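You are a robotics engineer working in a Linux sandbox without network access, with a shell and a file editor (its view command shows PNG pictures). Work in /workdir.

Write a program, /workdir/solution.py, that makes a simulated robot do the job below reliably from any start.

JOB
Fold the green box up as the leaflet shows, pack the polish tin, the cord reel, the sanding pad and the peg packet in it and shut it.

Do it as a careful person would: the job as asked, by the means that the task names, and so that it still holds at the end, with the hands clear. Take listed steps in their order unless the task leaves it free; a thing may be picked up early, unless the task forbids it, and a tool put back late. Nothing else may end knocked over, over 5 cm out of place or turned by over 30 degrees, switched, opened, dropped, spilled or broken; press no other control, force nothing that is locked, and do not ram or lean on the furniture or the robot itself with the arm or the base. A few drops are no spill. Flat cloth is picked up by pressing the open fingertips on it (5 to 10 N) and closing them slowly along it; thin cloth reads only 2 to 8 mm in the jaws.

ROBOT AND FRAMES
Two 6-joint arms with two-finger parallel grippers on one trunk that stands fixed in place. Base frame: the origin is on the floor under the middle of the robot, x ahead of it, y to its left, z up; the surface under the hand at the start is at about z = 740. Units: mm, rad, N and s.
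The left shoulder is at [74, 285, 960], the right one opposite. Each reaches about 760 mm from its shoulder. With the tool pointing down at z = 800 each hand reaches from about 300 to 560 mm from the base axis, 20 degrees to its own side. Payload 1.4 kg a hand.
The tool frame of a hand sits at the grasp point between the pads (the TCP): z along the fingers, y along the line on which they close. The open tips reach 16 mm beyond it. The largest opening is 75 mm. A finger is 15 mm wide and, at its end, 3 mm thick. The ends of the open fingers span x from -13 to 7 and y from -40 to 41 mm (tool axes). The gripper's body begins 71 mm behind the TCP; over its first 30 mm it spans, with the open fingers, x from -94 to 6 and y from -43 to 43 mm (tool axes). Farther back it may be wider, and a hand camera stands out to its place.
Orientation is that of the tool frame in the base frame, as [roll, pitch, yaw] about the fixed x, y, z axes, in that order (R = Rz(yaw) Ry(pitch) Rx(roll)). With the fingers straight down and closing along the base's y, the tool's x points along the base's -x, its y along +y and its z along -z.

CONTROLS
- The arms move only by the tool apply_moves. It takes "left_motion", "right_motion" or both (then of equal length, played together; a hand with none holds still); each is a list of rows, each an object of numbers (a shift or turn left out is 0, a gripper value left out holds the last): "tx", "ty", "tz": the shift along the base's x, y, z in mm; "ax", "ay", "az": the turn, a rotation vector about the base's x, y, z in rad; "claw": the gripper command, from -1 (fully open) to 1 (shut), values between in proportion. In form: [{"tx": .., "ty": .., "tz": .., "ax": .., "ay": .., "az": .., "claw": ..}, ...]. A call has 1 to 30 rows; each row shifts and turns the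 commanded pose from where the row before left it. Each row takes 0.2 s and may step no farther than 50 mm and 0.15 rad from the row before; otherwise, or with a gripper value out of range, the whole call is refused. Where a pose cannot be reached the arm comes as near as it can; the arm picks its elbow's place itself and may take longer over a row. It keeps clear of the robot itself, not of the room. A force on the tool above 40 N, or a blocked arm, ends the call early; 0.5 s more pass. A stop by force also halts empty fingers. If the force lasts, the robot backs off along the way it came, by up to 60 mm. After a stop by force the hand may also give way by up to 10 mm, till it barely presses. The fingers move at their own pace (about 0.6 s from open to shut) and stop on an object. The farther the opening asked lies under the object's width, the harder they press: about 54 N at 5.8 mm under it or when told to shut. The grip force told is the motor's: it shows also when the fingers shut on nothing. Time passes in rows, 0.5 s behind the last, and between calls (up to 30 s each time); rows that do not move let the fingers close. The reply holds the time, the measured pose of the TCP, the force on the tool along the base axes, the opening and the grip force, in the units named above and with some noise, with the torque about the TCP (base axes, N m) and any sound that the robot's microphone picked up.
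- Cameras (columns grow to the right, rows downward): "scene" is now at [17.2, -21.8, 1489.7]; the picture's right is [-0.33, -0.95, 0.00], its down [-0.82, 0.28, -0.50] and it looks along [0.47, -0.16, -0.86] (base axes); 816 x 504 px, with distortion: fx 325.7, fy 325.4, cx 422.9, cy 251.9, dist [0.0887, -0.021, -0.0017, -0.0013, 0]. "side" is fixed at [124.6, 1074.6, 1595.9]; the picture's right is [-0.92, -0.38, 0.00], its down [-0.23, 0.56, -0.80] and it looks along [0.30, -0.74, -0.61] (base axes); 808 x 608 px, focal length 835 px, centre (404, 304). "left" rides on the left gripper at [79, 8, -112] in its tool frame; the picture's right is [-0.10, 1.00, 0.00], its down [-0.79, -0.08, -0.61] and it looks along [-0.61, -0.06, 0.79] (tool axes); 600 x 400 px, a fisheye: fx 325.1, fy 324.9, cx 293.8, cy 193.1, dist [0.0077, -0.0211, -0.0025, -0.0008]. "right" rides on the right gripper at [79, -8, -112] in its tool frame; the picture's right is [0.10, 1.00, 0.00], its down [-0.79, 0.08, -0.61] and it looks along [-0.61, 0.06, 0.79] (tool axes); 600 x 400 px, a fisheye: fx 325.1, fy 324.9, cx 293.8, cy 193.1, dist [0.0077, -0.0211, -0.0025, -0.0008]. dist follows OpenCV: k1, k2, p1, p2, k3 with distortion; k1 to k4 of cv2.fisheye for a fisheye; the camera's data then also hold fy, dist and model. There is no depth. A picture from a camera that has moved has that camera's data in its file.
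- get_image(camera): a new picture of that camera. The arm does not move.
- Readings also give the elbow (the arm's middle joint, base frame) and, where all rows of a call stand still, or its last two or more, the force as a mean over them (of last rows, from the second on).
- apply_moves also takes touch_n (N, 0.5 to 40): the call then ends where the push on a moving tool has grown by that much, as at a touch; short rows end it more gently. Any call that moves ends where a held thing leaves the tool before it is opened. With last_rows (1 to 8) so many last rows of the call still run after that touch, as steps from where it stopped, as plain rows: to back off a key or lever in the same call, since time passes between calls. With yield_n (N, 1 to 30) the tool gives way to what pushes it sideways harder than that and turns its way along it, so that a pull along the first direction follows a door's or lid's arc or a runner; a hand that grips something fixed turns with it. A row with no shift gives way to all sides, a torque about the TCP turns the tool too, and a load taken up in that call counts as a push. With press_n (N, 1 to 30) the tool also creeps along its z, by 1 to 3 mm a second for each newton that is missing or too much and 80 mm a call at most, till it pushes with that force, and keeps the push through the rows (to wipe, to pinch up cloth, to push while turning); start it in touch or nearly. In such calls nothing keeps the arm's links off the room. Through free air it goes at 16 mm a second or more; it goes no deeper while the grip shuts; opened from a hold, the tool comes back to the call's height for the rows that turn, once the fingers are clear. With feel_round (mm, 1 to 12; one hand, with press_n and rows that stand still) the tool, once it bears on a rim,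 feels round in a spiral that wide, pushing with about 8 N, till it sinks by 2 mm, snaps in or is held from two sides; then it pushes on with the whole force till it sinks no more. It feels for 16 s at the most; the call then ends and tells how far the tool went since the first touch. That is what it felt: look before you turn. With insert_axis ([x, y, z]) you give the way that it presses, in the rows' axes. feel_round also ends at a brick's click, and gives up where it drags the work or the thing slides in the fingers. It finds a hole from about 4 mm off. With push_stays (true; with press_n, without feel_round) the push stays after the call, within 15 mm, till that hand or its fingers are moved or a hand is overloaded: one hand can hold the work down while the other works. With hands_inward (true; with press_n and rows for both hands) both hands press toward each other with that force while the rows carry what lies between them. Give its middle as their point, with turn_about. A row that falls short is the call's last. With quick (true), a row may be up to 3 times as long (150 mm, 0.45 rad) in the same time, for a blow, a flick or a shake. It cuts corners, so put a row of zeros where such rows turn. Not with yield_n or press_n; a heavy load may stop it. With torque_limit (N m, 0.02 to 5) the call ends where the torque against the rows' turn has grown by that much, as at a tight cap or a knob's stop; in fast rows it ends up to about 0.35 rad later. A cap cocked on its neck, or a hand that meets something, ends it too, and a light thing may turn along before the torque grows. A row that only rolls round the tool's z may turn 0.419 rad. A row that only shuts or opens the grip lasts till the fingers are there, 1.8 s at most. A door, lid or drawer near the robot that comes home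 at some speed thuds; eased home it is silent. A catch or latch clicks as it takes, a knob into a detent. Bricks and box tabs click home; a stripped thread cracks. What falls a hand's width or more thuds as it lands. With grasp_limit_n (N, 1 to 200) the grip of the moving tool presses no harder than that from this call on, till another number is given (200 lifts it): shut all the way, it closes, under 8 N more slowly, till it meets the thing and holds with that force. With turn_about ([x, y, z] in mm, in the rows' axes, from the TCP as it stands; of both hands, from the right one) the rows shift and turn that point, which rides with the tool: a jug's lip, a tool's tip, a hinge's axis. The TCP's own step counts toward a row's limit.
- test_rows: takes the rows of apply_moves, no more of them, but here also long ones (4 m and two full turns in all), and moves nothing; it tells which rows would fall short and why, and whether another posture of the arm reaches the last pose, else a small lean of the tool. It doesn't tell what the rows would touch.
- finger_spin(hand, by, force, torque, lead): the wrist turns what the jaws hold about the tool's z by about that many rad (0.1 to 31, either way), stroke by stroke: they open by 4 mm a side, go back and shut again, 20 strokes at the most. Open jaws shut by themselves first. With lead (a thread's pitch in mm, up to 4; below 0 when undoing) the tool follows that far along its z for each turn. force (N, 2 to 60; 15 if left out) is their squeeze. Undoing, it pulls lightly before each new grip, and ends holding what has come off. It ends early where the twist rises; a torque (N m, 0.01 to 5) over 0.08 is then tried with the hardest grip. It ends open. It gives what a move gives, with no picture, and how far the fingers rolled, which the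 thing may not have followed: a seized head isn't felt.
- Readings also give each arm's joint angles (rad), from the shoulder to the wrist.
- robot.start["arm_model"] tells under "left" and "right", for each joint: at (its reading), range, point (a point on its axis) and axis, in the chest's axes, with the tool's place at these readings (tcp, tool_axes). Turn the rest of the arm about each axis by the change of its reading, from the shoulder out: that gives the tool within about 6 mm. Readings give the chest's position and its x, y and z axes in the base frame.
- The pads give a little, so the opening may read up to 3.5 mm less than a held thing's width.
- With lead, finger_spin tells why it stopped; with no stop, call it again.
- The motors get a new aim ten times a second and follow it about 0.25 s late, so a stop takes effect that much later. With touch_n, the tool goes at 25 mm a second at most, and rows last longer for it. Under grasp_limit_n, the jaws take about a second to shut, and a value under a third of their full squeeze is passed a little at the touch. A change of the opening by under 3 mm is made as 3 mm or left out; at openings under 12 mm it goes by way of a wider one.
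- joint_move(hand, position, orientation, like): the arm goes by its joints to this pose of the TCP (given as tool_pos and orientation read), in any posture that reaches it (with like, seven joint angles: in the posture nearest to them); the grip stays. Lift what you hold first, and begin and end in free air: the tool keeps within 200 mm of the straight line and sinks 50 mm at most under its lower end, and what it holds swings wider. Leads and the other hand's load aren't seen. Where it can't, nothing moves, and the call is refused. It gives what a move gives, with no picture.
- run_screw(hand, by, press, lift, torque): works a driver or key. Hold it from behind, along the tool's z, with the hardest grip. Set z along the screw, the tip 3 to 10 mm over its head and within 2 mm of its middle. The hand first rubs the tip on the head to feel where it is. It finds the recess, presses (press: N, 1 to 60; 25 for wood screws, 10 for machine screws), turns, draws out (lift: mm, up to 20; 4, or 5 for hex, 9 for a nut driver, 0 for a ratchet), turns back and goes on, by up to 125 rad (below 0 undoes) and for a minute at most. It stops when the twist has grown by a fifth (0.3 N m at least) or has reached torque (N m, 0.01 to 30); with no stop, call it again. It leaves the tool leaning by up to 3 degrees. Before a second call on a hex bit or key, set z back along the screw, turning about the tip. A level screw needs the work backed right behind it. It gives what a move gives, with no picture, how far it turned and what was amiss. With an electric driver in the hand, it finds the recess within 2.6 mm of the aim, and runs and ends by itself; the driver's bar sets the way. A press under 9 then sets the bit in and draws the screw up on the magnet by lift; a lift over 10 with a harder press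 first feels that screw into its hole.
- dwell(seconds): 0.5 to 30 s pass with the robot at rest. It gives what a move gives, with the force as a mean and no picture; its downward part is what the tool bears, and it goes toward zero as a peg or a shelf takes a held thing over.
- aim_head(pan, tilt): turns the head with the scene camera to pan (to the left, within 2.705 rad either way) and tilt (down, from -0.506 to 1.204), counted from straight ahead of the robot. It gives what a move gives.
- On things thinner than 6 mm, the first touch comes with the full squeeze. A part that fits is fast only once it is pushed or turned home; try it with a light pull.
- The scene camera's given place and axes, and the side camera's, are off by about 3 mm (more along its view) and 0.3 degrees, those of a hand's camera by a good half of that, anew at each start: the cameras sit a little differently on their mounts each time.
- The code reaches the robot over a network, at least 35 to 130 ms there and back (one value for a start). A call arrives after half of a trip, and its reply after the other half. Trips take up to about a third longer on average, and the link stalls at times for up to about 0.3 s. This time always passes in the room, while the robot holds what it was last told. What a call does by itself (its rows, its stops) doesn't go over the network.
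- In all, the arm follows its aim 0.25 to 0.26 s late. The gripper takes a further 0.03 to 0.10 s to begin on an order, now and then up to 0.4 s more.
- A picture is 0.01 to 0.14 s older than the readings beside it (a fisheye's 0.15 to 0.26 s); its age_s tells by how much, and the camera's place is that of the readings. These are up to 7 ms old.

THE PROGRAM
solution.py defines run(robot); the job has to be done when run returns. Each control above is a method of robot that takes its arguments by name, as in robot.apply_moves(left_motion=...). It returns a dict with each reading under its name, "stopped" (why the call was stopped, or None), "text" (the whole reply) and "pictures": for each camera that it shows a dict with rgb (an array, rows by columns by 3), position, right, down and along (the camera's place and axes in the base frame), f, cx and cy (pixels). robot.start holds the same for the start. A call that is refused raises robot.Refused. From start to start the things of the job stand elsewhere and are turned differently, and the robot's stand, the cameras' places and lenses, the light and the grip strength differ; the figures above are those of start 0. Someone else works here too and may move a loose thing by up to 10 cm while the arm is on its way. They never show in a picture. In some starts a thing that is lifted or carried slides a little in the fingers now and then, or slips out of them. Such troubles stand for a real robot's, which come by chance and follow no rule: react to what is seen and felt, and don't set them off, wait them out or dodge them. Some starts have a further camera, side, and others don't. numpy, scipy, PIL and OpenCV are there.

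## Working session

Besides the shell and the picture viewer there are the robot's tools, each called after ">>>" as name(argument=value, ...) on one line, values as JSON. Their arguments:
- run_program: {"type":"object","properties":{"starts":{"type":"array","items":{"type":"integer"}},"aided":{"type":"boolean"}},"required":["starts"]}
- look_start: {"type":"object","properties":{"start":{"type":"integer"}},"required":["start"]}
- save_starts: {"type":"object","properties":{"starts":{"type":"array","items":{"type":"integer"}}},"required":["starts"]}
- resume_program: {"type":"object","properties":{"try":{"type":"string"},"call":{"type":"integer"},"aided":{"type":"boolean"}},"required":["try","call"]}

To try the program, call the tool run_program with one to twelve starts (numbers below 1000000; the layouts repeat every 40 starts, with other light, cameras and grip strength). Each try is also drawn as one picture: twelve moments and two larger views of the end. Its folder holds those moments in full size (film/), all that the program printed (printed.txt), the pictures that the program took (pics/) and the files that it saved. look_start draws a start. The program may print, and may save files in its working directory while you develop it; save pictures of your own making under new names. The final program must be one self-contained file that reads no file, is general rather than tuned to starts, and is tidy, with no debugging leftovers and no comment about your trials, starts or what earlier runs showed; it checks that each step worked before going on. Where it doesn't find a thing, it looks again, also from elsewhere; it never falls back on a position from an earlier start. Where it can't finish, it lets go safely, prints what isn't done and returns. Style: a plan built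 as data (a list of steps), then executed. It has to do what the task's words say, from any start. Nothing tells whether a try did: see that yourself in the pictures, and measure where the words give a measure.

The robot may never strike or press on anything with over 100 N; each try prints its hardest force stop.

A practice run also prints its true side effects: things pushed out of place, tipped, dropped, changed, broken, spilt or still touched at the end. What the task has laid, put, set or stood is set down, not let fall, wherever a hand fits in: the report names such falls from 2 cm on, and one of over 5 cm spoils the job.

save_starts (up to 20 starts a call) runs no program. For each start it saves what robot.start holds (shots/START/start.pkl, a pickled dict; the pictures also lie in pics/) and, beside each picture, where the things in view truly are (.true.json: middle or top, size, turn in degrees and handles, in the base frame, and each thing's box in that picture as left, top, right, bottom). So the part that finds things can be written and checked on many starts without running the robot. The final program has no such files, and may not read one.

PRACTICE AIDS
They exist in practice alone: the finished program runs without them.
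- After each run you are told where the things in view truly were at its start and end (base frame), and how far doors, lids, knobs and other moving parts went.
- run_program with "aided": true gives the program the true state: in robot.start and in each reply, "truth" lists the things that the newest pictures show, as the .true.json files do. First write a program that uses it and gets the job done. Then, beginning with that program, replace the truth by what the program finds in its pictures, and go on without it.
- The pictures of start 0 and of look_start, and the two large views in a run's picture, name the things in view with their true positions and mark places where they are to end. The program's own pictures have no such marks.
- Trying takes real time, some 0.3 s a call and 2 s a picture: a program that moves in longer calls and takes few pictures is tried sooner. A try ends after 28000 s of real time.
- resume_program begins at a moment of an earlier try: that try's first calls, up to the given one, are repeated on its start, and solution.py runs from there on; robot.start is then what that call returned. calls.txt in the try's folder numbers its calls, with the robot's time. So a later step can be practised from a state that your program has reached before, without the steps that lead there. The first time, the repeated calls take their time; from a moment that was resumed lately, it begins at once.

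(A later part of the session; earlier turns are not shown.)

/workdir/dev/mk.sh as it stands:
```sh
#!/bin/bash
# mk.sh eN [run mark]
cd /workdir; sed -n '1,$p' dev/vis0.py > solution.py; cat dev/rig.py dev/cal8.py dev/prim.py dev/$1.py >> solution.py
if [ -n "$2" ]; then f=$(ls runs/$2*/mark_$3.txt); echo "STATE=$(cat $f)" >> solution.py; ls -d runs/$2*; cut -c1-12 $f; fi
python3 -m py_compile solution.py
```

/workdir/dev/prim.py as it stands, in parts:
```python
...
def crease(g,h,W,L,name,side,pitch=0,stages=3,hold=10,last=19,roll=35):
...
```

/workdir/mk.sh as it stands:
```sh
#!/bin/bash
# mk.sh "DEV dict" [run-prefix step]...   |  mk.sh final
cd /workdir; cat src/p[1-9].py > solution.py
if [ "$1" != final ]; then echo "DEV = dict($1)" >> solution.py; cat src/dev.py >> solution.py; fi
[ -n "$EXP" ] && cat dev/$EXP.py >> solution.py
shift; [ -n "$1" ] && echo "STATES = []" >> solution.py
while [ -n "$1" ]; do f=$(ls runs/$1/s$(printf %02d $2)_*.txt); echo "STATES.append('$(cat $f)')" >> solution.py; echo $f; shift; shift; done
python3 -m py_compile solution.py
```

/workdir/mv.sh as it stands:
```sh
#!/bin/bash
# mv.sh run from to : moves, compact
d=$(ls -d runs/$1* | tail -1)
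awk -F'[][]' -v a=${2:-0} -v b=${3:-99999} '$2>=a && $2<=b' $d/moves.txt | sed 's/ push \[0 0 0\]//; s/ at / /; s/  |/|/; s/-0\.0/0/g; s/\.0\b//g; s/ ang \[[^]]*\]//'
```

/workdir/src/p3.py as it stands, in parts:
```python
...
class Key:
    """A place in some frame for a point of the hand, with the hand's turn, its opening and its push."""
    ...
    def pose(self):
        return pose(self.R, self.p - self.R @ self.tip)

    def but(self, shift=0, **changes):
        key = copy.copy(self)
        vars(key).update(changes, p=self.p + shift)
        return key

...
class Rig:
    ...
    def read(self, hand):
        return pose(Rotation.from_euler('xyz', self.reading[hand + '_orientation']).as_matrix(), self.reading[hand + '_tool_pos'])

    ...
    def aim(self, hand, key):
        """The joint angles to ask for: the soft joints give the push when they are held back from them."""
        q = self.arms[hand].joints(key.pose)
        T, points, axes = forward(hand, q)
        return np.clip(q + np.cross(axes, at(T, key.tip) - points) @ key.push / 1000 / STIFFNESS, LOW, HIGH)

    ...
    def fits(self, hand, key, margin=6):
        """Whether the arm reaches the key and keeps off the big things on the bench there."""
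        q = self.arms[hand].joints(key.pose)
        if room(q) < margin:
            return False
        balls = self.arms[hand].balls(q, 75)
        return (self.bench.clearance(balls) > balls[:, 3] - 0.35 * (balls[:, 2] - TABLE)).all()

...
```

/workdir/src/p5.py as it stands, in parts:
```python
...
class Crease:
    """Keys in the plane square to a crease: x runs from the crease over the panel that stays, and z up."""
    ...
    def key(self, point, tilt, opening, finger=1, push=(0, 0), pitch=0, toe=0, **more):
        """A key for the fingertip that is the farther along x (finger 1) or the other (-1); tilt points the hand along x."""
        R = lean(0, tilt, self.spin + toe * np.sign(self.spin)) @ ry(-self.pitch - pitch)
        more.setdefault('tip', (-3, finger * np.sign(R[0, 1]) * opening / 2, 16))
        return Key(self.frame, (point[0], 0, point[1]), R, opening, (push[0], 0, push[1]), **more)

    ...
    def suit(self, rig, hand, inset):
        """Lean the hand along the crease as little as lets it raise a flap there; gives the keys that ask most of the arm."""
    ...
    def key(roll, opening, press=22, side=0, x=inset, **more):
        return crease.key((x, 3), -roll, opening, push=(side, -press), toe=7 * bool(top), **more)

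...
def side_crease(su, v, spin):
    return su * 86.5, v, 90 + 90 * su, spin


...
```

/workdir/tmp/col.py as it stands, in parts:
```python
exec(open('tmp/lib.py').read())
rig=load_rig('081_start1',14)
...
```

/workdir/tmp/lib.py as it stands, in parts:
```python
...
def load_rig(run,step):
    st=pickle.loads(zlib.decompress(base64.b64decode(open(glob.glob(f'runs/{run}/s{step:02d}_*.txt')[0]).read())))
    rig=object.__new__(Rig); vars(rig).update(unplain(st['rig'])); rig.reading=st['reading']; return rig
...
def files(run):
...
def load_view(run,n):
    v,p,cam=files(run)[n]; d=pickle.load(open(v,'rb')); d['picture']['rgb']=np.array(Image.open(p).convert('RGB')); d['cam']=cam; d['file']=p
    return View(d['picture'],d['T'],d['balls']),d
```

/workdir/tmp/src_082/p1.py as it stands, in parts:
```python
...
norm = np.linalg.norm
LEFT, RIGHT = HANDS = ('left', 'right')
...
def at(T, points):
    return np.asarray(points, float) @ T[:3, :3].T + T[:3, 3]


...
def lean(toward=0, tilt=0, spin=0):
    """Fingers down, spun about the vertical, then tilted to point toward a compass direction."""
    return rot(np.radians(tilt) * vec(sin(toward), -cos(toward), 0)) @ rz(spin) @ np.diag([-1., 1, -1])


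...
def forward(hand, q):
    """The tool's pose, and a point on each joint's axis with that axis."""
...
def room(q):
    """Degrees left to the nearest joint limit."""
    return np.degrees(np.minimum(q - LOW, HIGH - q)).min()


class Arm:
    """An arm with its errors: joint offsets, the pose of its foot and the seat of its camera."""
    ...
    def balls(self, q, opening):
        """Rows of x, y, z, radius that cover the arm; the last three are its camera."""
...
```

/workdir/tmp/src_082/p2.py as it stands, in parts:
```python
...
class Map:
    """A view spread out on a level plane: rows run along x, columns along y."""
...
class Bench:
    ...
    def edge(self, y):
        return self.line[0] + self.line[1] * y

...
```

```bash
cd /workdir; grep -vE "spot|TEXT" runs/082_start68/out.txt | cut -c1-120 | sed -n 1,45p; grep -E "spot|TROUBLE" runs/082_start68/out.txt | sed -n 1,22p | cut -c1-100
```

```text
[0] === 0 find the blank t=0 real=0
[6]   edge (np.float64(356.0), np.float64(1.3877787807814457e-17)) at 491,174,3 err 5.8,4.6,-0.1 
[6] === 1 calibrate roughly t=8 real=12
[8]   track  at 491,174,3 err 5.8,4.6,-0.1  sh=0.98
[50]   track  at 491,174,3 err 6.9,-0.4,-0.1  sh=0.98
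[50]   cal 13 [-0.4 -2.5 2.7 -10.7 -1.6 -9.9 -4.4 3.8 0.8 0.4 0.8 -0.2 -0.2 2.6 -0.1] [0.0 1.3 1.7 -6.1 -4.1 -0.8 0.4 0.
[50] === 2 clear the way t=61 real=116
[51]   set_aside cord reel
[55]   carry cord reel 45
[62]   set_aside polish tin
[66]   carry polish tin 45
[73]   set_aside sanding pad
[77]   TROUBLE the sanding pad is not where it was
[83]   track  at 491,174,3 err 6.9,-0.4,-0.1  sh=0.98
[84]   set_aside sanding pad
[88]   TROUBLE the sanding pad is not where it was
[93]   track  at 491,174,3 err 6.9,-0.4,-0.1  sh=0.98
[94]   set_aside sanding pad
[98]   carry sanding pad 45
[105]   set_aside peg packet
[105]   draw_nearer peg packet
[112]   set_aside peg packet
[116]   carry peg packet 45
[124] === 3 raise one side t=190 real=306
[124]   nudge_blank
[133]   track  at 512,173,3 err 7.0,0.2,0.2  sh=0.98
[133]   nudge_blank
[142]   track  at 513,173,3 err 6.7,0.1,0.2  sh=0.98
[142]   nudge_blank
[151]   track  at 514,173,3 err 6.7,0.1,0.2  sh=0.99
[151]   nudge_blank
[160]   track  at 515,173,3 err 6.6,-0.1,0.2  sh=0.99
[160]   nudge_blank
[169]   track  at 516,173,3 err 6.6,-0.1,0.3  sh=0.99
[169]   TROUBLE a side is out of reach
[178]   track  at 516,173,3 err 6.6,-0.1,0.2  sh=0.99
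[178]   nudge_blank
[187]   track  at 516,173,3 err 7.0,-0.1,0.3  sh=0.99
[187]   nudge_blank
[196]   track  at 516,173,3 err 7.1,-0.1,0.3  sh=0.99
[196]   nudge_blank
[205]   track  at 516,173,3 err 7.3,-0.1,0.3  sh=0.99
[205]   nudge_blank
[214]   track  at 517,173,3 err 6.6,-0.2,0.3  sh=0.99
[214]   nudge_blank
[51]   spot peg packet scene [702.0 -70.0 105.0] err [10.0 -3.0 0.0]
[51]   spot sanding pad scene [608.0 -214.0 -6.0] err [8.0 -4.0 -6.0]
[51]   spot polish tin scene [482.0 -64.0 0.0] err [7.0 -1.0 0.0]
[55]   spot cord reel right [478.0 -150.0 0.0] err [3.0 -2.0 0.0]
[62]   spot peg packet scene [702.0 -70.0 105.0] err [10.0 -3.0 0.0]
[62]   spot sanding pad scene [608.0 -214.0 -6.0] err [8.0 -4.0 -6.0]
[62]   spot polish tin scene [482.0 -64.0 0.0] err [7.0 -1.0 0.0]
[66]   spot polish tin right [480.0 -64.0 0.0] err [5.0 -1.0 0.0]
[73]   spot peg packet scene [702.0 -70.0 105.0] err [10.0 -3.0 0.0]
[73]   spot sanding pad scene [608.0 -214.0 -6.0] err [8.0 -4.0 -6.0]
[73]   spot polish tin scene [448.0 -364.0 0.0] err [7.0 -4.0 0.0]
[77]   spot sanding pad right NONE
[77]   TROUBLE the sanding pad is not where it was
[84]   spot peg packet scene [702.0 -70.0 105.0] err [10.0 -3.0 0.0]
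[84]   spot sanding pad scene [608.0 -214.0 -6.0] err [8.0 -4.0 -6.0]
[84]   spot polish tin scene [448.0 -364.0 0.0] err [7.0 -4.0 0.0]
[88]   spot sanding pad right NONE
[88]   TROUBLE the sanding pad is not where it was
[94]   spot peg packet scene [702.0 -70.0 105.0] err [10.0 -3.0 0.0]
[94]   spot sanding pad scene [608.0 -214.0 -6.0] err [8.0 -4.0 -6.0]
[98]   spot sanding pad right [606.0 -214.0 0.0] err [6.0 -4.0 0.0]
[105]   spot peg packet scene [702.0 -70.0 105.0] err [10.0 -3.0 0.0]
```

View /workdir/runs/082_start68/film.png

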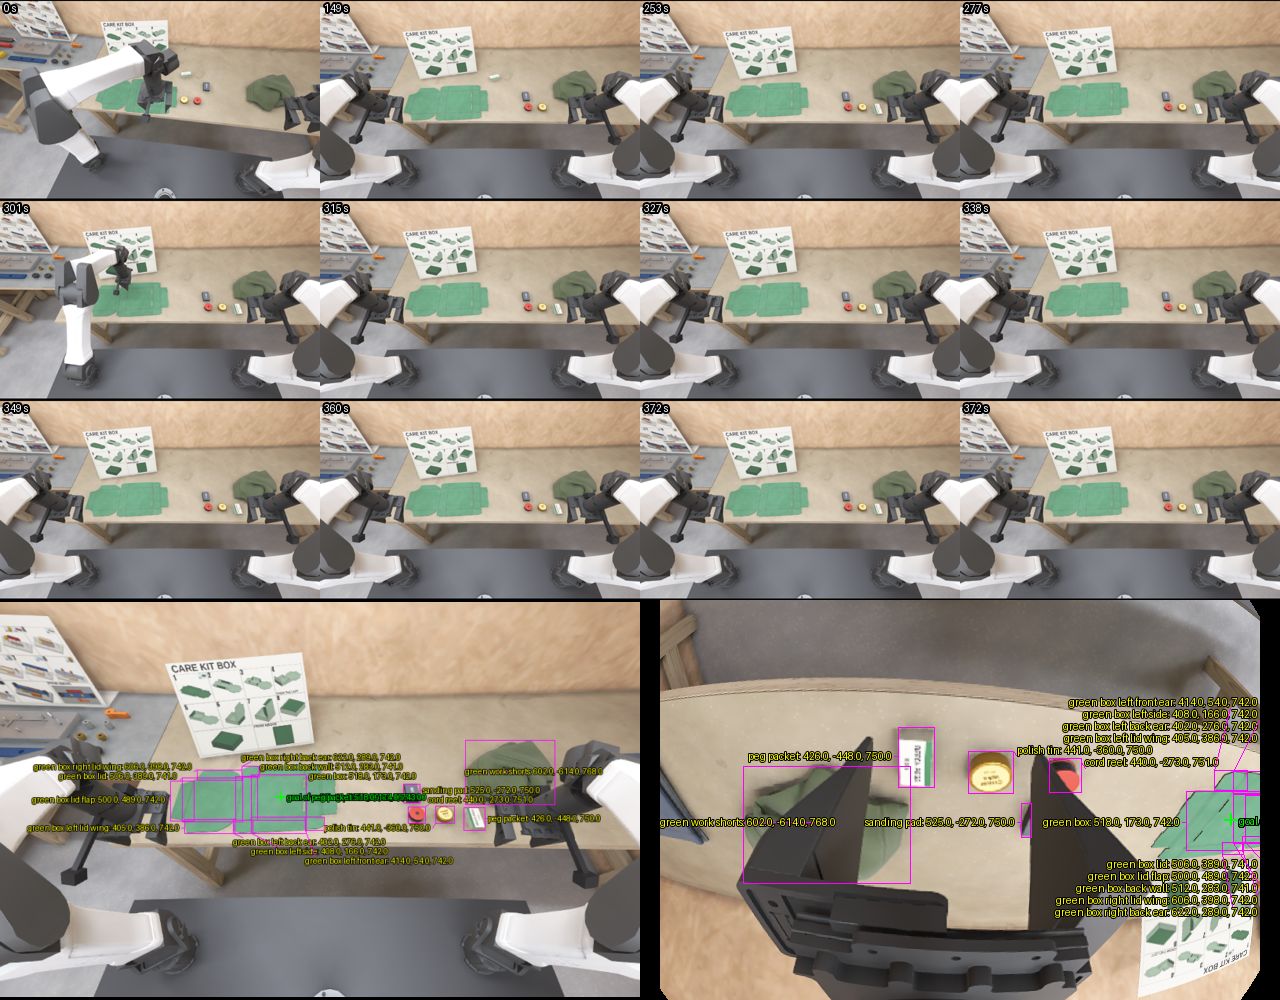

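```bash
cd /workdir; cat tmp/lib.py | head -30; ./mk.sh "tries=1"; cat > tmp/t1.py <<'EOF'
exec(open('tmp/lib.py').read())
rig = load_rig('082_start68', 3)
for bx in (498, 524):
  rig.box = rig.box.but({'x': bx})
  for su, v, spin in product((-1, 1), (40, 0, -40), (-90, )):
    crease, (x, y, _) = Crease(rig.box, *side_crease(su, v, spin)), at(rig.box.frame, (su * 148, v, 0))
    keys = crease.suit(rig, LEFT, 20)
    print(bx, su, v, spin, crease.pitch, [round(room(rig.aim(LEFT, key))) for key in keys], round(x - rig.bench.edge(y)), [rig.fits(LEFT, key, 0) for key in keys])
import cv2
f = rig.bench.free; im = np.clip(128 + f, 0, 255).astype(np.uint8); im[f < 0] //= 3
print(f.shape, rig.bench.origin)
cv2.imwrite('tmp/free.png', cv2.resize(im[::-1, ::-1], None, fx=2, fy=2))
EOF
python3 tmp/t1.py
```

```text
import sys,pickle,glob,os,base64,zlib,numpy as np
from PIL import Image
src=''.join(open(f'src/p{i}.py').read() for i in (1,2,3,4,5,9)); exec(src)
np.set_printoptions(precision=1, suppress=True, linewidth=220, formatter={'float': lambda x: f'{x:.1f}', 'int': str})
def unplain(o):
    if isinstance(o, tuple) and len(o) == 2 and isinstance(o[0], str) and o[0].startswith('@'):
        if o[0] == '@Box': return Box(o[1])
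        x = object.__new__(globals()[o[0][1:]]); vars(x).update(unplain(o[1])); return x
    if isinstance(o, dict): return {k: unplain(v) for k, v in o.items()}
    if isinstance(o, list): return [unplain(v) for v in o]
    return o
def load_rig(run,step):
    st=pickle.loads(zlib.decompress(base64.b64decode(open(glob.glob(f'runs/{run}/s{step:02d}_*.txt')[0]).read())))
    rig=object.__new__(Rig); vars(rig).update(unplain(st['rig'])); rig.reading=st['reading']; return rig
_c={}
def files(run):
    if run not in _c:
        import json
        idx={}
        for j in glob.glob(f'runs/{run}/pics/*.json'):
            if 'true' in j: continue
            idx.setdefault(j.split('_')[-1][:-5],[]).append(j[:-5]+'.png')
        out={}
        for cam,l in idx.items():
            l.sort(key=lambda f:int(os.path.basename(f).split('_')[0])); vs=sorted(glob.glob(f'runs/{run}/v*_{cam}.pkl'))
            for v,p in zip(vs[::-1],l[::-1]): out[int(os.path.basename(v)[1:5])]=(v,p,cam)
        _c[run]=dict(sorted(out.items()))
    return _c[run]
def load_view(run,n):
    v,p,cam=files(run)[n]; d=pickle.load(open(v,'rb')); d['picture']['rgb']=np.array(Image.open(p).convert('RGB')); d['cam']=cam; d['file']=p
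498 -1 40 -90 28 [37, 27, 40, 7] -8 [np.True_, np.True_, np.True_, np.True_]
498 -1 0 -90 28 [45, 29, 47, 8] -6 [np.True_, np.True_, np.True_, np.True_]
498 -1 -40 -90 28 [48, 30, 54, 9] -4 [np.True_, np.True_, np.True_, np.True_]
498 1 40 -90 28 [0, 33, 3, 34] 288 [False, np.True_, False, np.True_]
498 1 0 -90 28 [0, 38, 0, 39] 290 [False, np.True_, False, np.True_]
498 1 -40 -90 28 [0, 42, 0, 43] 292 [False, np.True_, False, np.True_]
524 -1 40 -90 28 [37, 22, 39, 0] 18 [np.True_, np.True_, np.True_, False]
524 -1 0 -90 28 [43, 23, 46, 0] 20 [np.True_, np.True_, np.True_, False]
524 -1 -40 -90 28 [45, 24, 53, 0] 22 [np.True_, np.True_, np.True_, False]
524 1 40 -90 28 [0, 33, 0, 34] 314 [False, np.True_, False, np.True_]
524 1 0 -90 28 [0, 37, 0, 38] 316 [False, np.True_, False, np.True_]
524 1 -40 -90 28 [0, 41, 0, 42] 318 [False, np.True_, False, np.True_]
(210, 375) [60.0 -700.0]
```

```bash
cd /workdir; cat > tmp/t1.py <<'EOF'
exec(open('tmp/lib.py').read())
rig = load_rig('082_start68', 3)
for bx, by in ((510, 174), (524, 174), (510, 10), (510, 90), (445,10), (445, 140)):
  rig.box = rig.box.but({'x': bx, 'y': by, 'yaw': 0})
  for su, v in ((-1, 0), (1, 40)):
    if su > 0 and bx > 500: continue
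    c = Crease(rig.box, *side_crease(su, v, -90)); out = ''
    for c.pitch in (-12, -5, 5, 10, 16, 22, 28, 34):
        keys = [c.key((x, z), -roll, opening, push=(0, -press)) for x, z, roll, opening, press in ((20, 100, 0, 75, 0), (20, 3, 24, 75, 20), (20, 3, 0, 75, 22), (0, 4, 30, 3, 8))]
        r = [room(rig.aim(LEFT, k)) for k in keys]
        out += f' {c.pitch}:{min(r):.0f}k{np.argmin(r)}'
    print(bx, by, su, out, np.degrees(rig.aim(LEFT, keys[3])))
EOF
python3 tmp/t1.py
```

```text
510 174 -1  -12:0k3 -5:0k3 5:1k3 10:4k3 16:6k3 22:9k3 28:11k3 34:13k3 [-7.7 67.7 -25.2 75.0 -35.3 85.5]
524 174 -1  -12:0k3 -5:0k3 5:0k3 10:0k3 16:1k3 22:4k3 28:7k3 34:9k3 [-7.4 71.6 -33.0 79.1 -35.2 85.8]
510 10 -1  -12:0k0 -5:0k1 5:0k1 10:0k1 16:0k3 22:0k3 28:6k3 34:17k3 [-26.5 76.7 -43.7 71.2 -40.1 61.8]
510 90 -1  -12:0k1 -5:0k1 5:0k3 10:0k3 16:0k3 22:7k3 28:12k3 34:17k3 [-17.8 69.9 -30.1 70.9 -38.4 73.2]
445 10 -1  -12:0k1 -5:0k3 5:0k3 10:7k3 16:15k3 22:23k3 28:30k3 34:37k3 [-30.2 60.0 -10.6 51.1 -40.5 56.6]
445 10 1  -12:0k0 -5:0k0 5:0k0 10:0k0 16:0k0 22:0k0 28:8k0 34:22k0 [-25.5 51.4 16.1 -6.0 -18.0 68.4]
445 140 -1  -12:7k3 -5:11k3 5:17k3 10:19k3 16:22k3 22:25k3 28:28k3 34:30k3 [-13.8 54.3 1.0 57.5 -37.3 78.2]
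445 140 1  -12:0k0 -5:0k0 5:5k0 10:9k0 16:12k0 22:15k0 28:17k0 34:19k0 [-8.1 45.9 25.5 -4.6 -27.9 83.5]
```

```bash
cd /workdir; sed -n '/=== 23/,$p' runs/082_start56/out.txt | grep -v spot | cut -c1-170 | head -30; n=$(grep "=== 24" runs/082_start56/out.txt | sed 's/\].*//; s/\[//'); ./mv.sh 082_start56 $n $((n+26)) | cut -c1-120
```

```text
[885] === 23 pack the polish tin t=1236 real=2426
[886]   track  at 369,10,-1 err -1.1,1.4,0.8 WT=92(+15) nfe=90(-8) ffe=90(-7) sh=0.91
[891]   carry polish tin 72
[898]   track  at 369,11,-1 err -1.1,1.7,0.6 WT=92(+15) nfe=90(-8) nbe=78(+18) ffe=90(-8) sh=0.87
[899] === 24 shut the lid t=1261 real=2463
[915]   track r at 371,14,0 err -1.3,3.3,-0.3 WT=92(+12) IW=87(-4) BW=0(+97) lid=25(+55) tuc=58(+17) nfe=90(-9) nbe=79(+16) ffe=90(-7) sh=0.65
[919]   track r at 371,14,0 err -1.1,2.0,-0.3 WT=92(+13) IW=87(-5) BW=0(+96) lid=25(+57) tuc=58(+10) nfe=90(-8) nbe=79(+12) ffe=90(-8) sh=0.69
[923]   track r at 371,14,0 err -1.1,1.7,-0.3 WT=92(+14) BW=0(+96) lid=25(+57) tuc=58(+8) nfe=90(-6) nbe=79(+8) ffe=90(-4) fw=94(+5) sh=0.51
[927]   track r at 371,14,0 err -1.2,2.1,-0.4 WT=92(+14) BW=0(+95) lid=24(+59) tuc=58(+4) nfe=90(-5) nbe=79(+5) ffe=90(-4) fw=94(+6) sh=0.52
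[931]   track r at 371,14,0 err -1.2,2.3,-0.3 WT=92(+13) IW=87(-5) BW=-0(+96) lid=20(+62) tuc=58(+17) nfe=90(-7) nbe=79(+5) ffe=90(-5) fw=94(+7) sh=0.65
[935]   track r at 371,14,0 err -1.3,2.5,-0.4 WT=92(+14) IW=87(-6) BW=-0(+97) lid=14(+67) tuc=58(+19) nfe=90(-7) nbe=79(+5) ffe=90(-4) fw=94(+8) sh=0.66
[939]   track r at 371,14,0 err -1.3,2.5,-0.3 WT=92(+14) IW=87(-7) BW=-0(+97) lid=7(+74) tuc=58(+19) nfe=90(-7) nbe=79(+5) ffe=90(-5) fw=94(+9) sh=0.65
[940]   TROUBLE the tuck will not go in
[946]   track  at 380,37,3 err -9.3,238.0,-0.8 WT=92(+14) IW=88(-7) BW=0(+100) lid=6(+79) tuc=63(+14) nfe=90(-7) nbe=79(+5) fs=92(+7) ffe=90(-5) fw=85(+18) sh=0.46
[951]   TEXT stopped in row 15 (left hand): the force on the tool passed its limit at 40 N (the readings are from after the stop)
[958]   track r at 381,38,4 err -8.1,227.3,-3.4 WT=92(+14) IW=88(-7) BW=0(+91) lid=7(+88) tuc=63(+15) ns=90(-5) nfe=90(-7) nbe=79(+5) fs=92(+8) ffe=90(-5) fw=85(+19) sh=0
[962]   LOST at 381,38,4 err -8.1,227.3,-3.4 WT=92(+14) IW=88(-7) BW=0(+91) lid=7(+88) tuc=63(+15) ns=90(-5) nfe=90(-7) nbe=79(+5) fs=92(+8) ffe=90(-5) fw=85(+19)
[962]   TROUBLE the box is not seen
[968]   track  at 381,33,4 err -9.0,229.1,-3.0 WT=92(+14) IW=88(-7) BW=0(+89) lid=10(+86) tuc=63(+15) ns=90(-5) nfe=90(-7) nbe=79(+7) fs=92(+7) ffe=90(-5) fw=85(+19) sh=0
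[971]   TEXT stopped in row 18 (left hand): the force on the tool passed its limit at 40 N (the readings are from after the stop)
[973]   TEXT stopped in row 5 (left hand): the force on the tool passed its limit at 52 N (the readings are from after the stop)
[974]   TEXT stopped in row 5 (left hand): the force on the tool passed its limit at 49 N (the readings are from after the stop)
[975]   TEXT stopped in row 5 (left hand): the force on the tool passed its limit at 49 N (the readings are from after the stop)
[975]   TROUBLE stopped in row 5 (left hand): the force on the tool passed its limit a
[975] FAILED shut the lid stopped in row 5 (left hand): the force on the tool passed its limit at 49 N (the readings are from after the stop); the commanded pose is now t
[900] R 9 [0 -113 80] miss [-1.5 1.4 -1] F [0 0 1] lag 0 2 o 0 
[901] R 6 [0 -89 25] miss [-0.1 0.9 0.4] F [-4 -1 2] lag 0 1 o 0 
[902] L 5 [15 305 90] miss [-2.3 -1.2 -0.6] F [3 0 0] lag 0 3 o 43.9 
[903] L 13 [15 298 9] miss [-4.1 -4.7 -3.4] F [1 1 0] lag 0 7 o 2.2 
[904] L 24 [15 125 214] miss [0.8 -4.1 -1.2] F [0 4 -1] lag 1 4 o 2.2 
[906] L 18 [15 220 209] miss [1.6 0.9 4.5] F [1 0 -2] lag 0 5 o 40.1 
[907] L 16 [0 336 55] miss [1.6 0.5 0.6] F [0 1 0] lag 0 2 o 0 
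[908] L 4 [0 256 55] miss [0 0.3 -0.5] F [-1 0 -1] lag 0 0 o 0 
[909] L 21 [0 81 194] miss [0.8 1.5 -0.1] F [2 0 -1] lag 0 1 o 0 
[910] L 12 [0 85 104] miss [1.2 2.8 -0.4] push [0 -1 0] F [-2 0 1] lag 0 1 o 59.8 
[911] L 15 [0 90 32] miss [4.6 -0.4 8.3] push [0 -1 -2] F [0 0 -1] lag 0 4 o 67.5 
[912] R 5 [0 -138 70] miss [1.3 -1 3] F [3 0 -2] lag 0 3 o 29.9 
[913] R 4 [0 -128 135] miss [1.6 -0.2 2.2] F [2 0 -1] lag 0 3 o 29.9 
[916] L 3 [-2 86 32] miss [3.3 1.6 4.3] push [0 -1 -2] F [0 0 2] lag 0 1 o 67.5 
[917] R 1 [0 -128 135] miss [3.3 -0.8 1] F [0 0 0] lag 0 3 o 29.9 
[920] L 3 [-2 87 32] miss [1.9 2.8 4] push [0 -2 -2] F [0 0 1] lag 0 2 o 70.6 
[921] R 1 [0 -128 135] miss [2.4 -1.3 0.1] F [0 0 -1] lag 0 3 o 29.9 
[924] L 3 [-2 87 32] miss [2.2 3.8 2.7] push [0 -2 -2] F [-4 -1 1] lag 1 2 o 70.4 
[925] R 1 [0 -129 135] miss [2.3 -1.5 0] F [0 1 0] lag 0 3 o 29.9 
```

```bash
cd /workdir; cat dev/mont.py | head -20; ls runs/082_start56/film | head -14; ls runs/082_start56/pics | tail -32 | grep png | tr '\n' ' '; python3 - <<'EOF'
exec(open('tmp/lib.py').read())
print([(n, f[2]) for n, f in files('082_start56').items() if 895 < n < 925])
EOF
```

```text
import sys,cv2,numpy as np,glob,os
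# usage: mont.py run cols width pattern...   -> tmp/m.png
run=sys.argv[1]; cols=int(sys.argv[2]); w=int(sys.argv[3])
d=sorted(glob.glob('runs/*'))[-1] if run=='.' else sorted(glob.glob(f'runs/{run}*'))[0]
fs=[]
for p in sys.argv[4:]:
    fs+=sorted(glob.glob(f'{d}/{p}.png' if '/' in p else f'{d}/pics/{p}.png'))
ims=[]
for f in fs:
    im=cv2.imread(f); h=int(w*2/3)
    k=min(w/im.shape[1],h/im.shape[0]); im=cv2.resize(im,None,fx=k,fy=k,interpolation=cv2.INTER_AREA if k<1 else cv2.INTER_CUBIC)
    o=np.zeros((h,w,3),np.uint8); o[:im.shape[0],:im.shape[1]]=im[:h,:w]
    cv2.putText(o,os.path.basename(f)[:-4],(3,16),0,0.55,(0,0,255),2); ims.append(o)
while len(ims)%cols: ims.append(np.zeros_like(ims[0]))
cv2.imwrite('tmp/m.png',np.vstack([np.hstack(ims[i:i+cols]) for i in range(0,len(ims),cols)]))
00_0s.png
01_829s.png
02_885s.png
03_903s.png
04_1012s.png
05_1155s.png
06_1211s.png
07_1238s.png
08_1310s.png
09_1320s.png
10_1366s.png
11_1398s.png
949_scene.png 950_right.png 953_scene.png 954_right.png 957_scene.png 958_right.png 961_scene.png 962_right.png 965_scene.png 966_right.png 973_scene.png 984_scene.png 985_right.png 988_scene.png 989_right.png 995_scene.png [(898, 'scene'), (899, 'scene'), (914, 'scene'), (915, 'right'), (918, 'scene'), (919, 'right'), (922, 'scene'), (923, 'right')]
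```

```bash
cd /workdir; python3 - <<'EOF'
exec(open('tmp/lib.py').read())
import cv2
F = files('082_start56')
a = cv2.imread(F[899][1])[60:330, 200:620]; b = cv2.imread(F[914][1])[60:330, 200:620]
c = cv2.imread(F[915][1])
top = cv2.resize(np.hstack([a, b]), None, fx=1.5, fy=1.5, interpolation=cv2.INTER_CUBIC)
o = np.zeros((top.shape[0] + 400, top.shape[1], 3), np.uint8); o[:top.shape[0]] = top; o[top.shape[0]:, :600] = c
cv2.imwrite('tmp/m.png', o)
EOF
```

```text
(no output)
```

View /workdir/tmp/m.png

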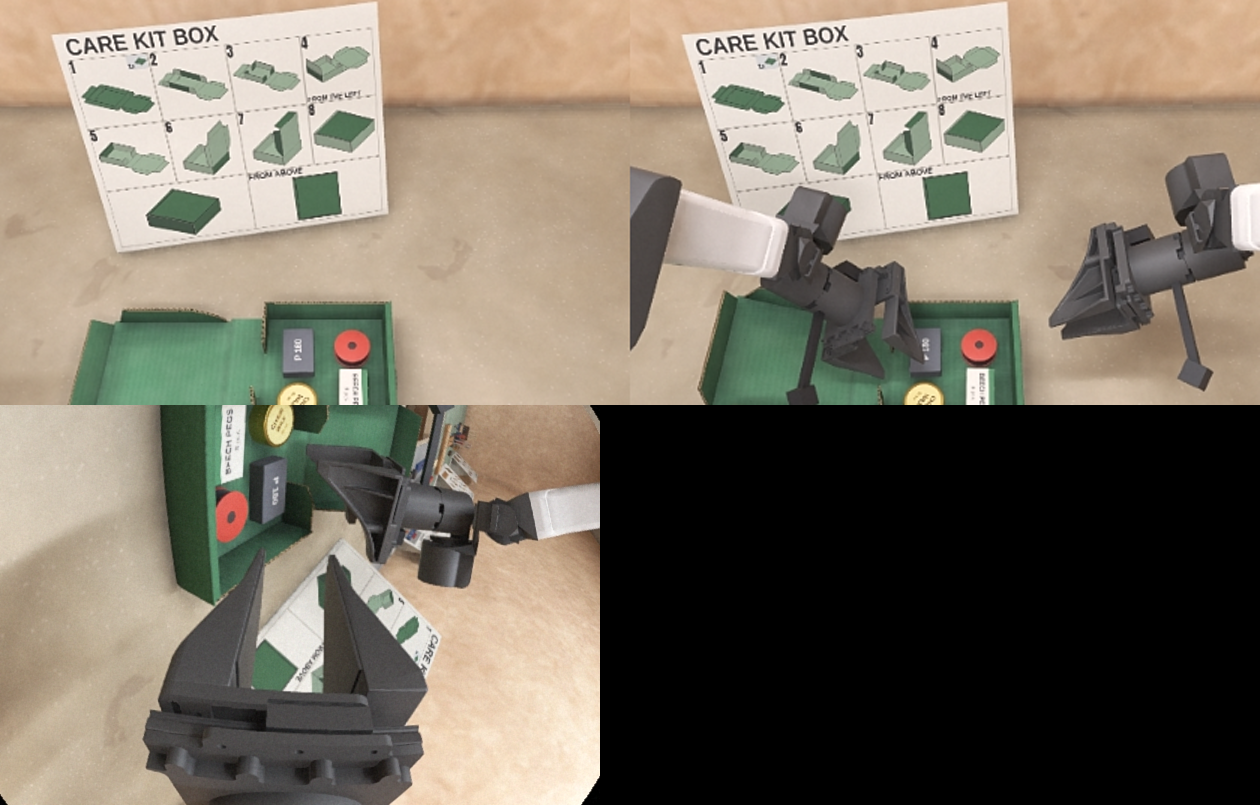

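```bash
cd /workdir; sed -n '/^def edges\|^def edge_/,/^def search_box/p' src/p2.py | head -120; grep -n "^def \|^class " src/p2.py
```

```text
def edge_strength(view, px, way, stripe, width, shifts):
    """How much the picture looks like each edge, when that is shifted across itself by some pixels."""
    def hue(offset):
        spots = px[:, None] + way[:, None] * (shifts + offset)[..., None]
        along = way[:, None, ::-1] * (1, -1)
        return np.mean([view.sample(view.hue, spots + t * along) for t in (-1, 0, 1)], 0)
    half = np.where(stripe, width / 2 + 1.5, 1.5)[:, None]
    inside, middle, outside = hue(-half), hue(0 * half), hue(half)
    beside = np.minimum(inside, outside)
    dip = (beside - middle) / np.minimum(0.04 * width, 0.15).clip(0.03)[:, None] * ramp(beside, 0.05, 0.12)
    return np.where(stripe[:, None], np.minimum(dip, 1.5), ramp(inside, 0, 0.15) - ramp(outside, 0, 0.15))


def find_edges(view, box, reach, only=None):
    """The box's edges as panel, point on it, direction across it, and the pixel where each is seen."""
    index, point, way, stripe, width = visible_edges(view, box, only)
    px, shifts = view.pixels(box.place(index, point)), np.arange(-reach, reach + .1, .5)
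    strength = edge_strength(view, px, way, stripe, width, shifts)
    best = np.argmax(strength * (1 - 0.4 * np.abs(shifts) / reach), 1)
    found = strength[np.arange(len(best)), best] > 0.35
    px = px + way * shifts[best][:, None]
    fine = np.arange(-3, 3.1, .5)
    profile = view.sample(view.excess, px[:, None] + way[:, None] * fine[:, None])
    high, low = profile[:, :2].mean(1, keepdims=True), profile[:, -2:].mean(1, keepdims=True)
    level = np.clip((profile - low) / np.maximum(high - low, 5), -.2, 1.2)
    dip = np.maximum(np.minimum(high, low) - profile, 0) + 1e-6
    px = px + way * np.where(stripe, dip @ fine / dip.sum(1), level.sum(1) / 2 - 3.25)[:, None]
    return index[found], point[found], way[found], px[found], len(found)


def settle(residuals, x, prior, scale):
    """Robust Gauss-Newton steps on residuals in pixels, with a prior round zero; also gives the information."""
    for _ in range(3):
        r = residuals(x)
        J = np.array([(residuals(x + 0.05 * e) - r) / 0.05 for e in np.eye(len(x))]).T
        weight = 1 / (1 + (r / scale) ** 2)
        information = (J.T * weight) @ J + np.diag(prior ** -2.)
        x = x - np.linalg.solve(information, J.T @ (weight * r) + x * prior ** -2.)
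    return x, information


def fit_box(views, box, spread, reaches=(6, 3, 2)):
    """Fit the values named in spread to the edges; gives the box, each value's error and the share of edges found."""
    names, x = list(spread), np.zeros(len(spread))

    def moved(x):
        return box.but({name: box[name] + d for name, d in zip(names, x)})

    for reach in reaches:
        scales = [max(1, 300 / norm(view.eye - box.frame[:3, 3])) for view in views]
        seen = [find_edges(view, moved(x), reach * k) for view, k in zip(views, scales)]

        def residuals(x):
            return np.concatenate([np.sum((view.pixels(moved(x).place(index, point)) - px) * way, 1) / k
                                   for view, k, (index, point, way, px, _) in zip(views, scales, seen)])
        x, information = settle(residuals, x, vec(*spread.values()), reach / 4)
    share = np.sum(np.abs(residuals(x)) < 1) / max(30, sum(edges[-1] for edges in seen))
    return moved(x), dict(zip(names, np.sqrt(np.diag(inv(information))))), share


def family(name):
    return [name] + [grandchild for child in NAMES if PANELS[child].parent == name for grandchild in family(child)]


def scan_fold(views, box, name, angles):
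    """The angle, of those given, at which a panel's edges are best borne out by the pictures."""
    scores = []
    for angle in angles:
        trial, score = box.but({name: angle}), 0
        for view in views:
            index, point, way, stripe, width = visible_edges(view, trial, family(name))
            strength = edge_strength(view, view.pixels(trial.place(index, point)), way, stripe, width, vec(-1, 0, 1))
            score += np.sum(np.clip(strength.max(1), 0, 0.8) - 0.3)
        scores.append(score)
    return float(angles[np.argmax(scores)])


def search_box(view, box, yaws):
4:def camera_pose(picture):
9:class View:
54:class Map:
93:def disc(radius):
99:def visible_edges(view, box, only=None):
124:def edge_strength(view, px, way, stripe, width, shifts):
137:def find_edges(view, box, reach, only=None):
154:def settle(residuals, x, prior, scale):
165:def fit_box(views, box, spread, reaches=(6, 3, 2)):
184:def family(name):
188:def scan_fold(views, box, name, angles):
201:def search_box(view, box, yaws):
213:def fit_camera(view, box, rough):
242:def bench_colours(view, box):
251:def tints(top, bench):
260:def unshaded(top, bench):
270:def likeness(name, top, bench, box):
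280:def search_thing(name, top, signs, stripe):
295:class Bench:
```

```bash
cd /workdir; cat > tmp/t1.py <<'EOF'
exec(open('tmp/lib.py').read())
import cv2
rows = []
for run in ('082_start75', '082_start50', '082_start66'):
    rig = load_rig(run, 3); F = files(run); ns = [n for n in F if F[n][2] == 'scene'][:2]
    ims = []
    for n in ns:
        d = load_view(run, n); v = d if isinstance(d, View) else d[0] if isinstance(d, tuple) else d['view']
        top = Map(v, (60, 900), (-700, 0), 0, 4); im = top.rgb.astype(np.uint8) if hasattr(top, 'rgb') else None
        im = im.copy(); im[~top.shown] //= 3
        f = rig.bench.free[:, :im.shape[1]]
        im[np.abs(f) < 3] = (255, 0, 0); im[np.abs(f - 75) < 3] = (0, 0, 255)
        ims.append(im[::-1, ::-1, ::-1])
    rows.append(np.hstack(ims))
cv2.imwrite('tmp/m.png', cv2.resize(np.hstack(rows), None, fx=1.4, fy=1.4))
EOF
sed -n 30,40p tmp/lib.py; sed -n 54,92p src/p2.py; python3 tmp/t1.py
```

```text
    v,p,cam=files(run)[n]; d=pickle.load(open(v,'rb')); d['picture']['rgb']=np.array(Image.open(p).convert('RGB')); d['cam']=cam; d['file']=p
    return View(d['picture'],d['T'],d['balls']),d
class Map:
    """A view spread out on a level plane: rows run along x, columns along y."""

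    def __init__(self, view, x, y, z, cell):
        self.view, self.origin, self.z, self.cell = view, vec(x[0], y[0]), z, cell
        X, Y = np.meshgrid(np.arange(*x, cell), np.arange(*y, cell), indexing='ij')
        self.points = np.stack([X, Y, np.full(X.shape, TABLE + z)], -1)
        self.px = view.pixels(self.points).astype(np.float32)
        self.shown = view.shows(self.points)

    def spread(self, image):
        return cv2.remap(image, self.px[..., 0], self.px[..., 1], cv2.INTER_LINEAR)

    def cast(self, points):
        """Where points appear on the plane."""
        eye = self.view.eye
        return (eye + (points - eye) * ((TABLE + self.z - eye[2]) / (points[:, 2] - eye[2]))[:, None])[:, :2]

    def paint(self, shapes, origin=None, size=None):
        origin = self.origin if origin is None else origin
        mask = np.zeros(self.shown.shape if size is None else (size, size), np.uint8)
        for shape in shapes:
            cells = np.round((shape[:, :2] - origin)[:, ::-1] / self.cell * 16).astype(np.int32)
            cv2.fillConvexPoly(mask, cv2.convexHull(cells), 1, shift=4)
        return mask

    def match(self, signs, shapes, middle, reach, border):
        """Slide the shapes over a map of +1 (like them) and -1 (unlike): how well they fit at each cell, -1 to 1."""
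        n = int(reach / self.cell)
        inside = self.paint(shapes, middle - n * self.cell, 2 * n + 1)
        ring = cv2.dilate(inside, disc(border / self.cell)) - inside
        template = (inside / inside.sum() - ring / ring.sum()).astype(np.float32) / 2
        return cv2.filter2D(signs.astype(np.float32), -1, template, borderType=cv2.BORDER_CONSTANT)

    def peak(self, scores):
        best = np.unravel_index(scores.argmax(), scores.shape)
        return scores[best], *self.points[best][:2]

Traceback (most recent call last):
  File "/workdir/tmp/t1.py", line 10, in <module>
    im = im.copy(); im[~top.shown] //= 3
         ^^^^^^^
AttributeError: 'NoneType' object has no attribute 'copy'
```

```bash
cd /workdir; sed -i 's/im = top.rgb.astype(np.uint8) if hasattr(top, .rgb.) else None/im = top.spread(v.picture["rgb"])/' tmp/t1.py; python3 tmp/t1.py
```

```text
(no output)
```

View /workdir/tmp/m.png

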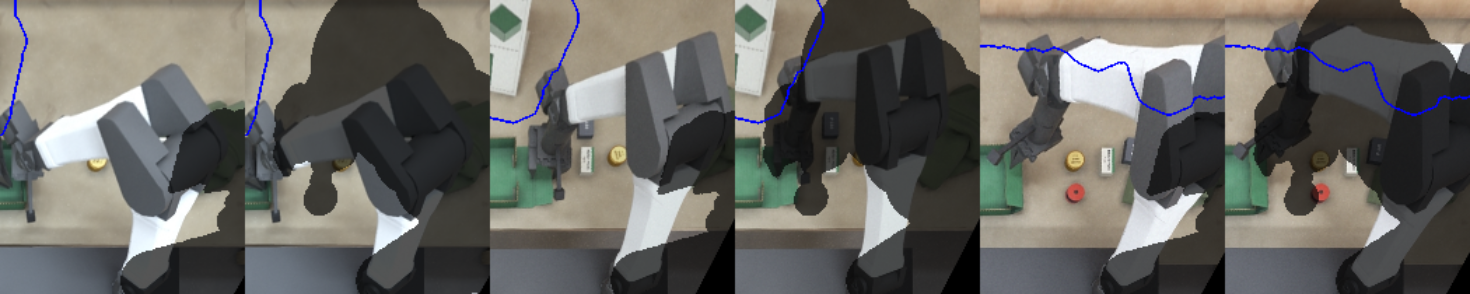

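```bash
cd /workdir; ./mv.sh 082_start65 527 538 | cut -c1-130; cat tmp/col.py | head -40
```

```text
[528] R 5 [5 -87 20] miss [-0.8 -1.5 0.7] push [0 0 -8] F [0 -2 8] lag 2 36 o 10.9| 407,9,3 WT=51
[530] L 17 [-88 96 113] miss [4.7 -3.4 4.2] F [1 -1 -2] lag 0 7 o 39.9| 407,9,3 WT=58 IW=121
[533] L 21 [-25 -52 25] miss [4.7 -4.3 0.8] F [3 -1 -1] lag 1 6 o 9.6| 407,9,3
[535] L 12 [-25 -72 8] miss [-1.4 4.5 -10.3] push [0 -3 -15] F [-1 2 1] lag 4 88 o 9.5| 407,9,3
[537] L 5 [-25 -72 8] miss [-1.4 4.6 -10.4] push [0 -3 -15] F [0 2 2] lag 4 88 o 9.5| 407,9,3
exec(open('tmp/lib.py').read())
rig=load_rig('081_start1',14)
L=Key(rig.box.frame, (-25, -72, 8), lean(-90, 42), 20)
a=rig.arms[LEFT].balls(rig.arms[LEFT].joints(L.pose),20)
for spin in (0,-45,-60,-75,-90,45,60,75,90):
  for tilt in (-2,10):
    f=Crease(rig.box,5,-83,90,spin); k=f.key((1.5,51),tilt,0); q=rig.arms[RIGHT].joints(k.pose); b=rig.arms[RIGHT].balls(q,0)
    d=norm(a[:,None,:3]-b[:,:3],axis=-1)-a[:,3:]-b[:,3]
    print(spin,tilt,round(d.min()),round(d[:,-14:].min()),round(room(q)),end=' | ')
  print()
```

```bash
cd /workdir; cat > tmp/t1.py <<'EOF'
exec(open('tmp/lib.py').read())
def gap(rig, L, K):
    a = Arm(LEFT, None).balls(rig.aim(LEFT, L), 10); b = Arm(RIGHT, None).balls(rig.aim(RIGHT, K), 10)
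    d = norm(a[:, None, :3] - b[:, :3], axis=-1) - a[:, 3:] - b[:, 3]; i, j = np.unravel_index(d.argmin(), d.shape)
    return f'{d.min():.0f}({i},{j})'
for run, x in (('082_start65', 407), ('082_start65', 385), ('082_start42', 385), ('082_start66', 385), ('082_start75', 380)):
    rig = load_rig(run, 14); rig.box = rig.box.but({'x': x})
    f = Crease(rig.box, 5, -86.5, 90, 0); f2 = Crease(rig.box, 5, -86.5, 90, 0); f2.spin -= 55
    Ks = [f.key((-1, 20), 0, 9, -1, (0, -8), 28), f.key((-1, 20), 0, 9, -1, (0, 0), 28), f2.key((2, 62), 4, 0), f2.key((2, 51), 4, 0, push=(2.7, -27))]
    for u, tilt in ((-25, 42), (-38, 42), (-25, 48)):
        L = Key(rig.box.frame, (u, -72, 8), lean(-90, tilt), 9, (0, -3, -15))
        print(run[4:], x, u, tilt, [gap(rig, L, K) for K in Ks], round(room(rig.aim(LEFT, L))), (forward(LEFT, rig.aim(LEFT, L))[0][:3, 3] - L.pose[:3, 3]).round(), (forward(RIGHT, rig.aim(RIGHT, Ks[0]))[0][:3, 3] - Ks[0].pose[:3, 3]).round())
EOF
python3 tmp/t1.py
```

```text
start65 407 -25 42 ['-8(56,58)', '2(59,40)', '16(13,69)', '2(56,69)'] 61 [-38.0 24.0 -60.0] [-19.0 -21.0 -30.0]
start65 407 -38 42 ['-9(59,58)', '2(62,40)', '17(13,69)', '-2(56,69)'] 62 [-37.0 24.0 -58.0] [-19.0 -21.0 -30.0]
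start65 407 -25 48 ['2(56,58)', '14(59,40)', '34(62,35)', '10(56,69)'] 57 [-39.0 23.0 -62.0] [-19.0 -21.0 -30.0]
start65 385 -25 42 ['-8(56,58)', '2(59,40)', '18(13,69)', '4(56,69)'] 62 [-37.0 25.0 -57.0] [-18.0 -21.0 -28.0]
start65 385 -38 42 ['-9(59,58)', '0(59,58)', '19(13,69)', '1(56,69)'] 63 [-36.0 25.0 -55.0] [-18.0 -21.0 -28.0]
start65 385 -25 48 ['3(56,58)', '12(59,58)', '35(62,35)', '13(56,69)'] 58 [-37.0 24.0 -59.0] [-18.0 -21.0 -28.0]
start42 385 -25 42 ['-11(56,58)', '-0(56,58)', '16(13,69)', '3(56,69)'] 59 [-35.0 22.0 -48.0] [-23.0 -20.0 -22.0]
start42 385 -38 42 ['-12(56,58)', '-0(59,58)', '16(13,69)', '-3(56,69)'] 60 [-34.0 22.0 -46.0] [-23.0 -20.0 -22.0]
start42 385 -25 48 ['0(56,58)', '9(56,58)', '34(13,69)', '11(56,69)'] 55 [-35.0 21.0 -50.0] [-23.0 -20.0 -22.0]
start66 385 -25 42 ['-9(56,58)', '-4(59,39)', '13(13,69)', '4(56,69)'] 58 [-33.0 30.0 -49.0] [-22.0 -2.0 -18.0]
start66 385 -38 42 ['-10(56,58)', '-4(59,39)', '13(13,69)', '-2(56,69)'] 59 [-32.0 30.0 -47.0] [-22.0 -2.0 -18.0]
start66 385 -25 48 ['2(56,58)', '7(59,39)', '31(62,35)', '12(56,69)'] 54 [-33.0 30.0 -50.0] [-22.0 -2.0 -18.0]
start75 380 -25 42 ['-8(56,58)', '1(59,39)', '21(13,69)', '8(56,69)'] 59 [-35.0 24.0 -45.0] [-24.0 -11.0 -20.0]
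start75 380 -38 42 ['-10(56,58)', '0(59,40)', '21(13,69)', '1(56,69)'] 59 [-34.0 24.0 -43.0] [-24.0 -11.0 -20.0]
start75 380 -25 48 ['3(56,58)', '11(59,39)', '33(62,35)', '15(56,69)'] 54 [-35.0 23.0 -46.0] [-24.0 -11.0 -20.0]
```

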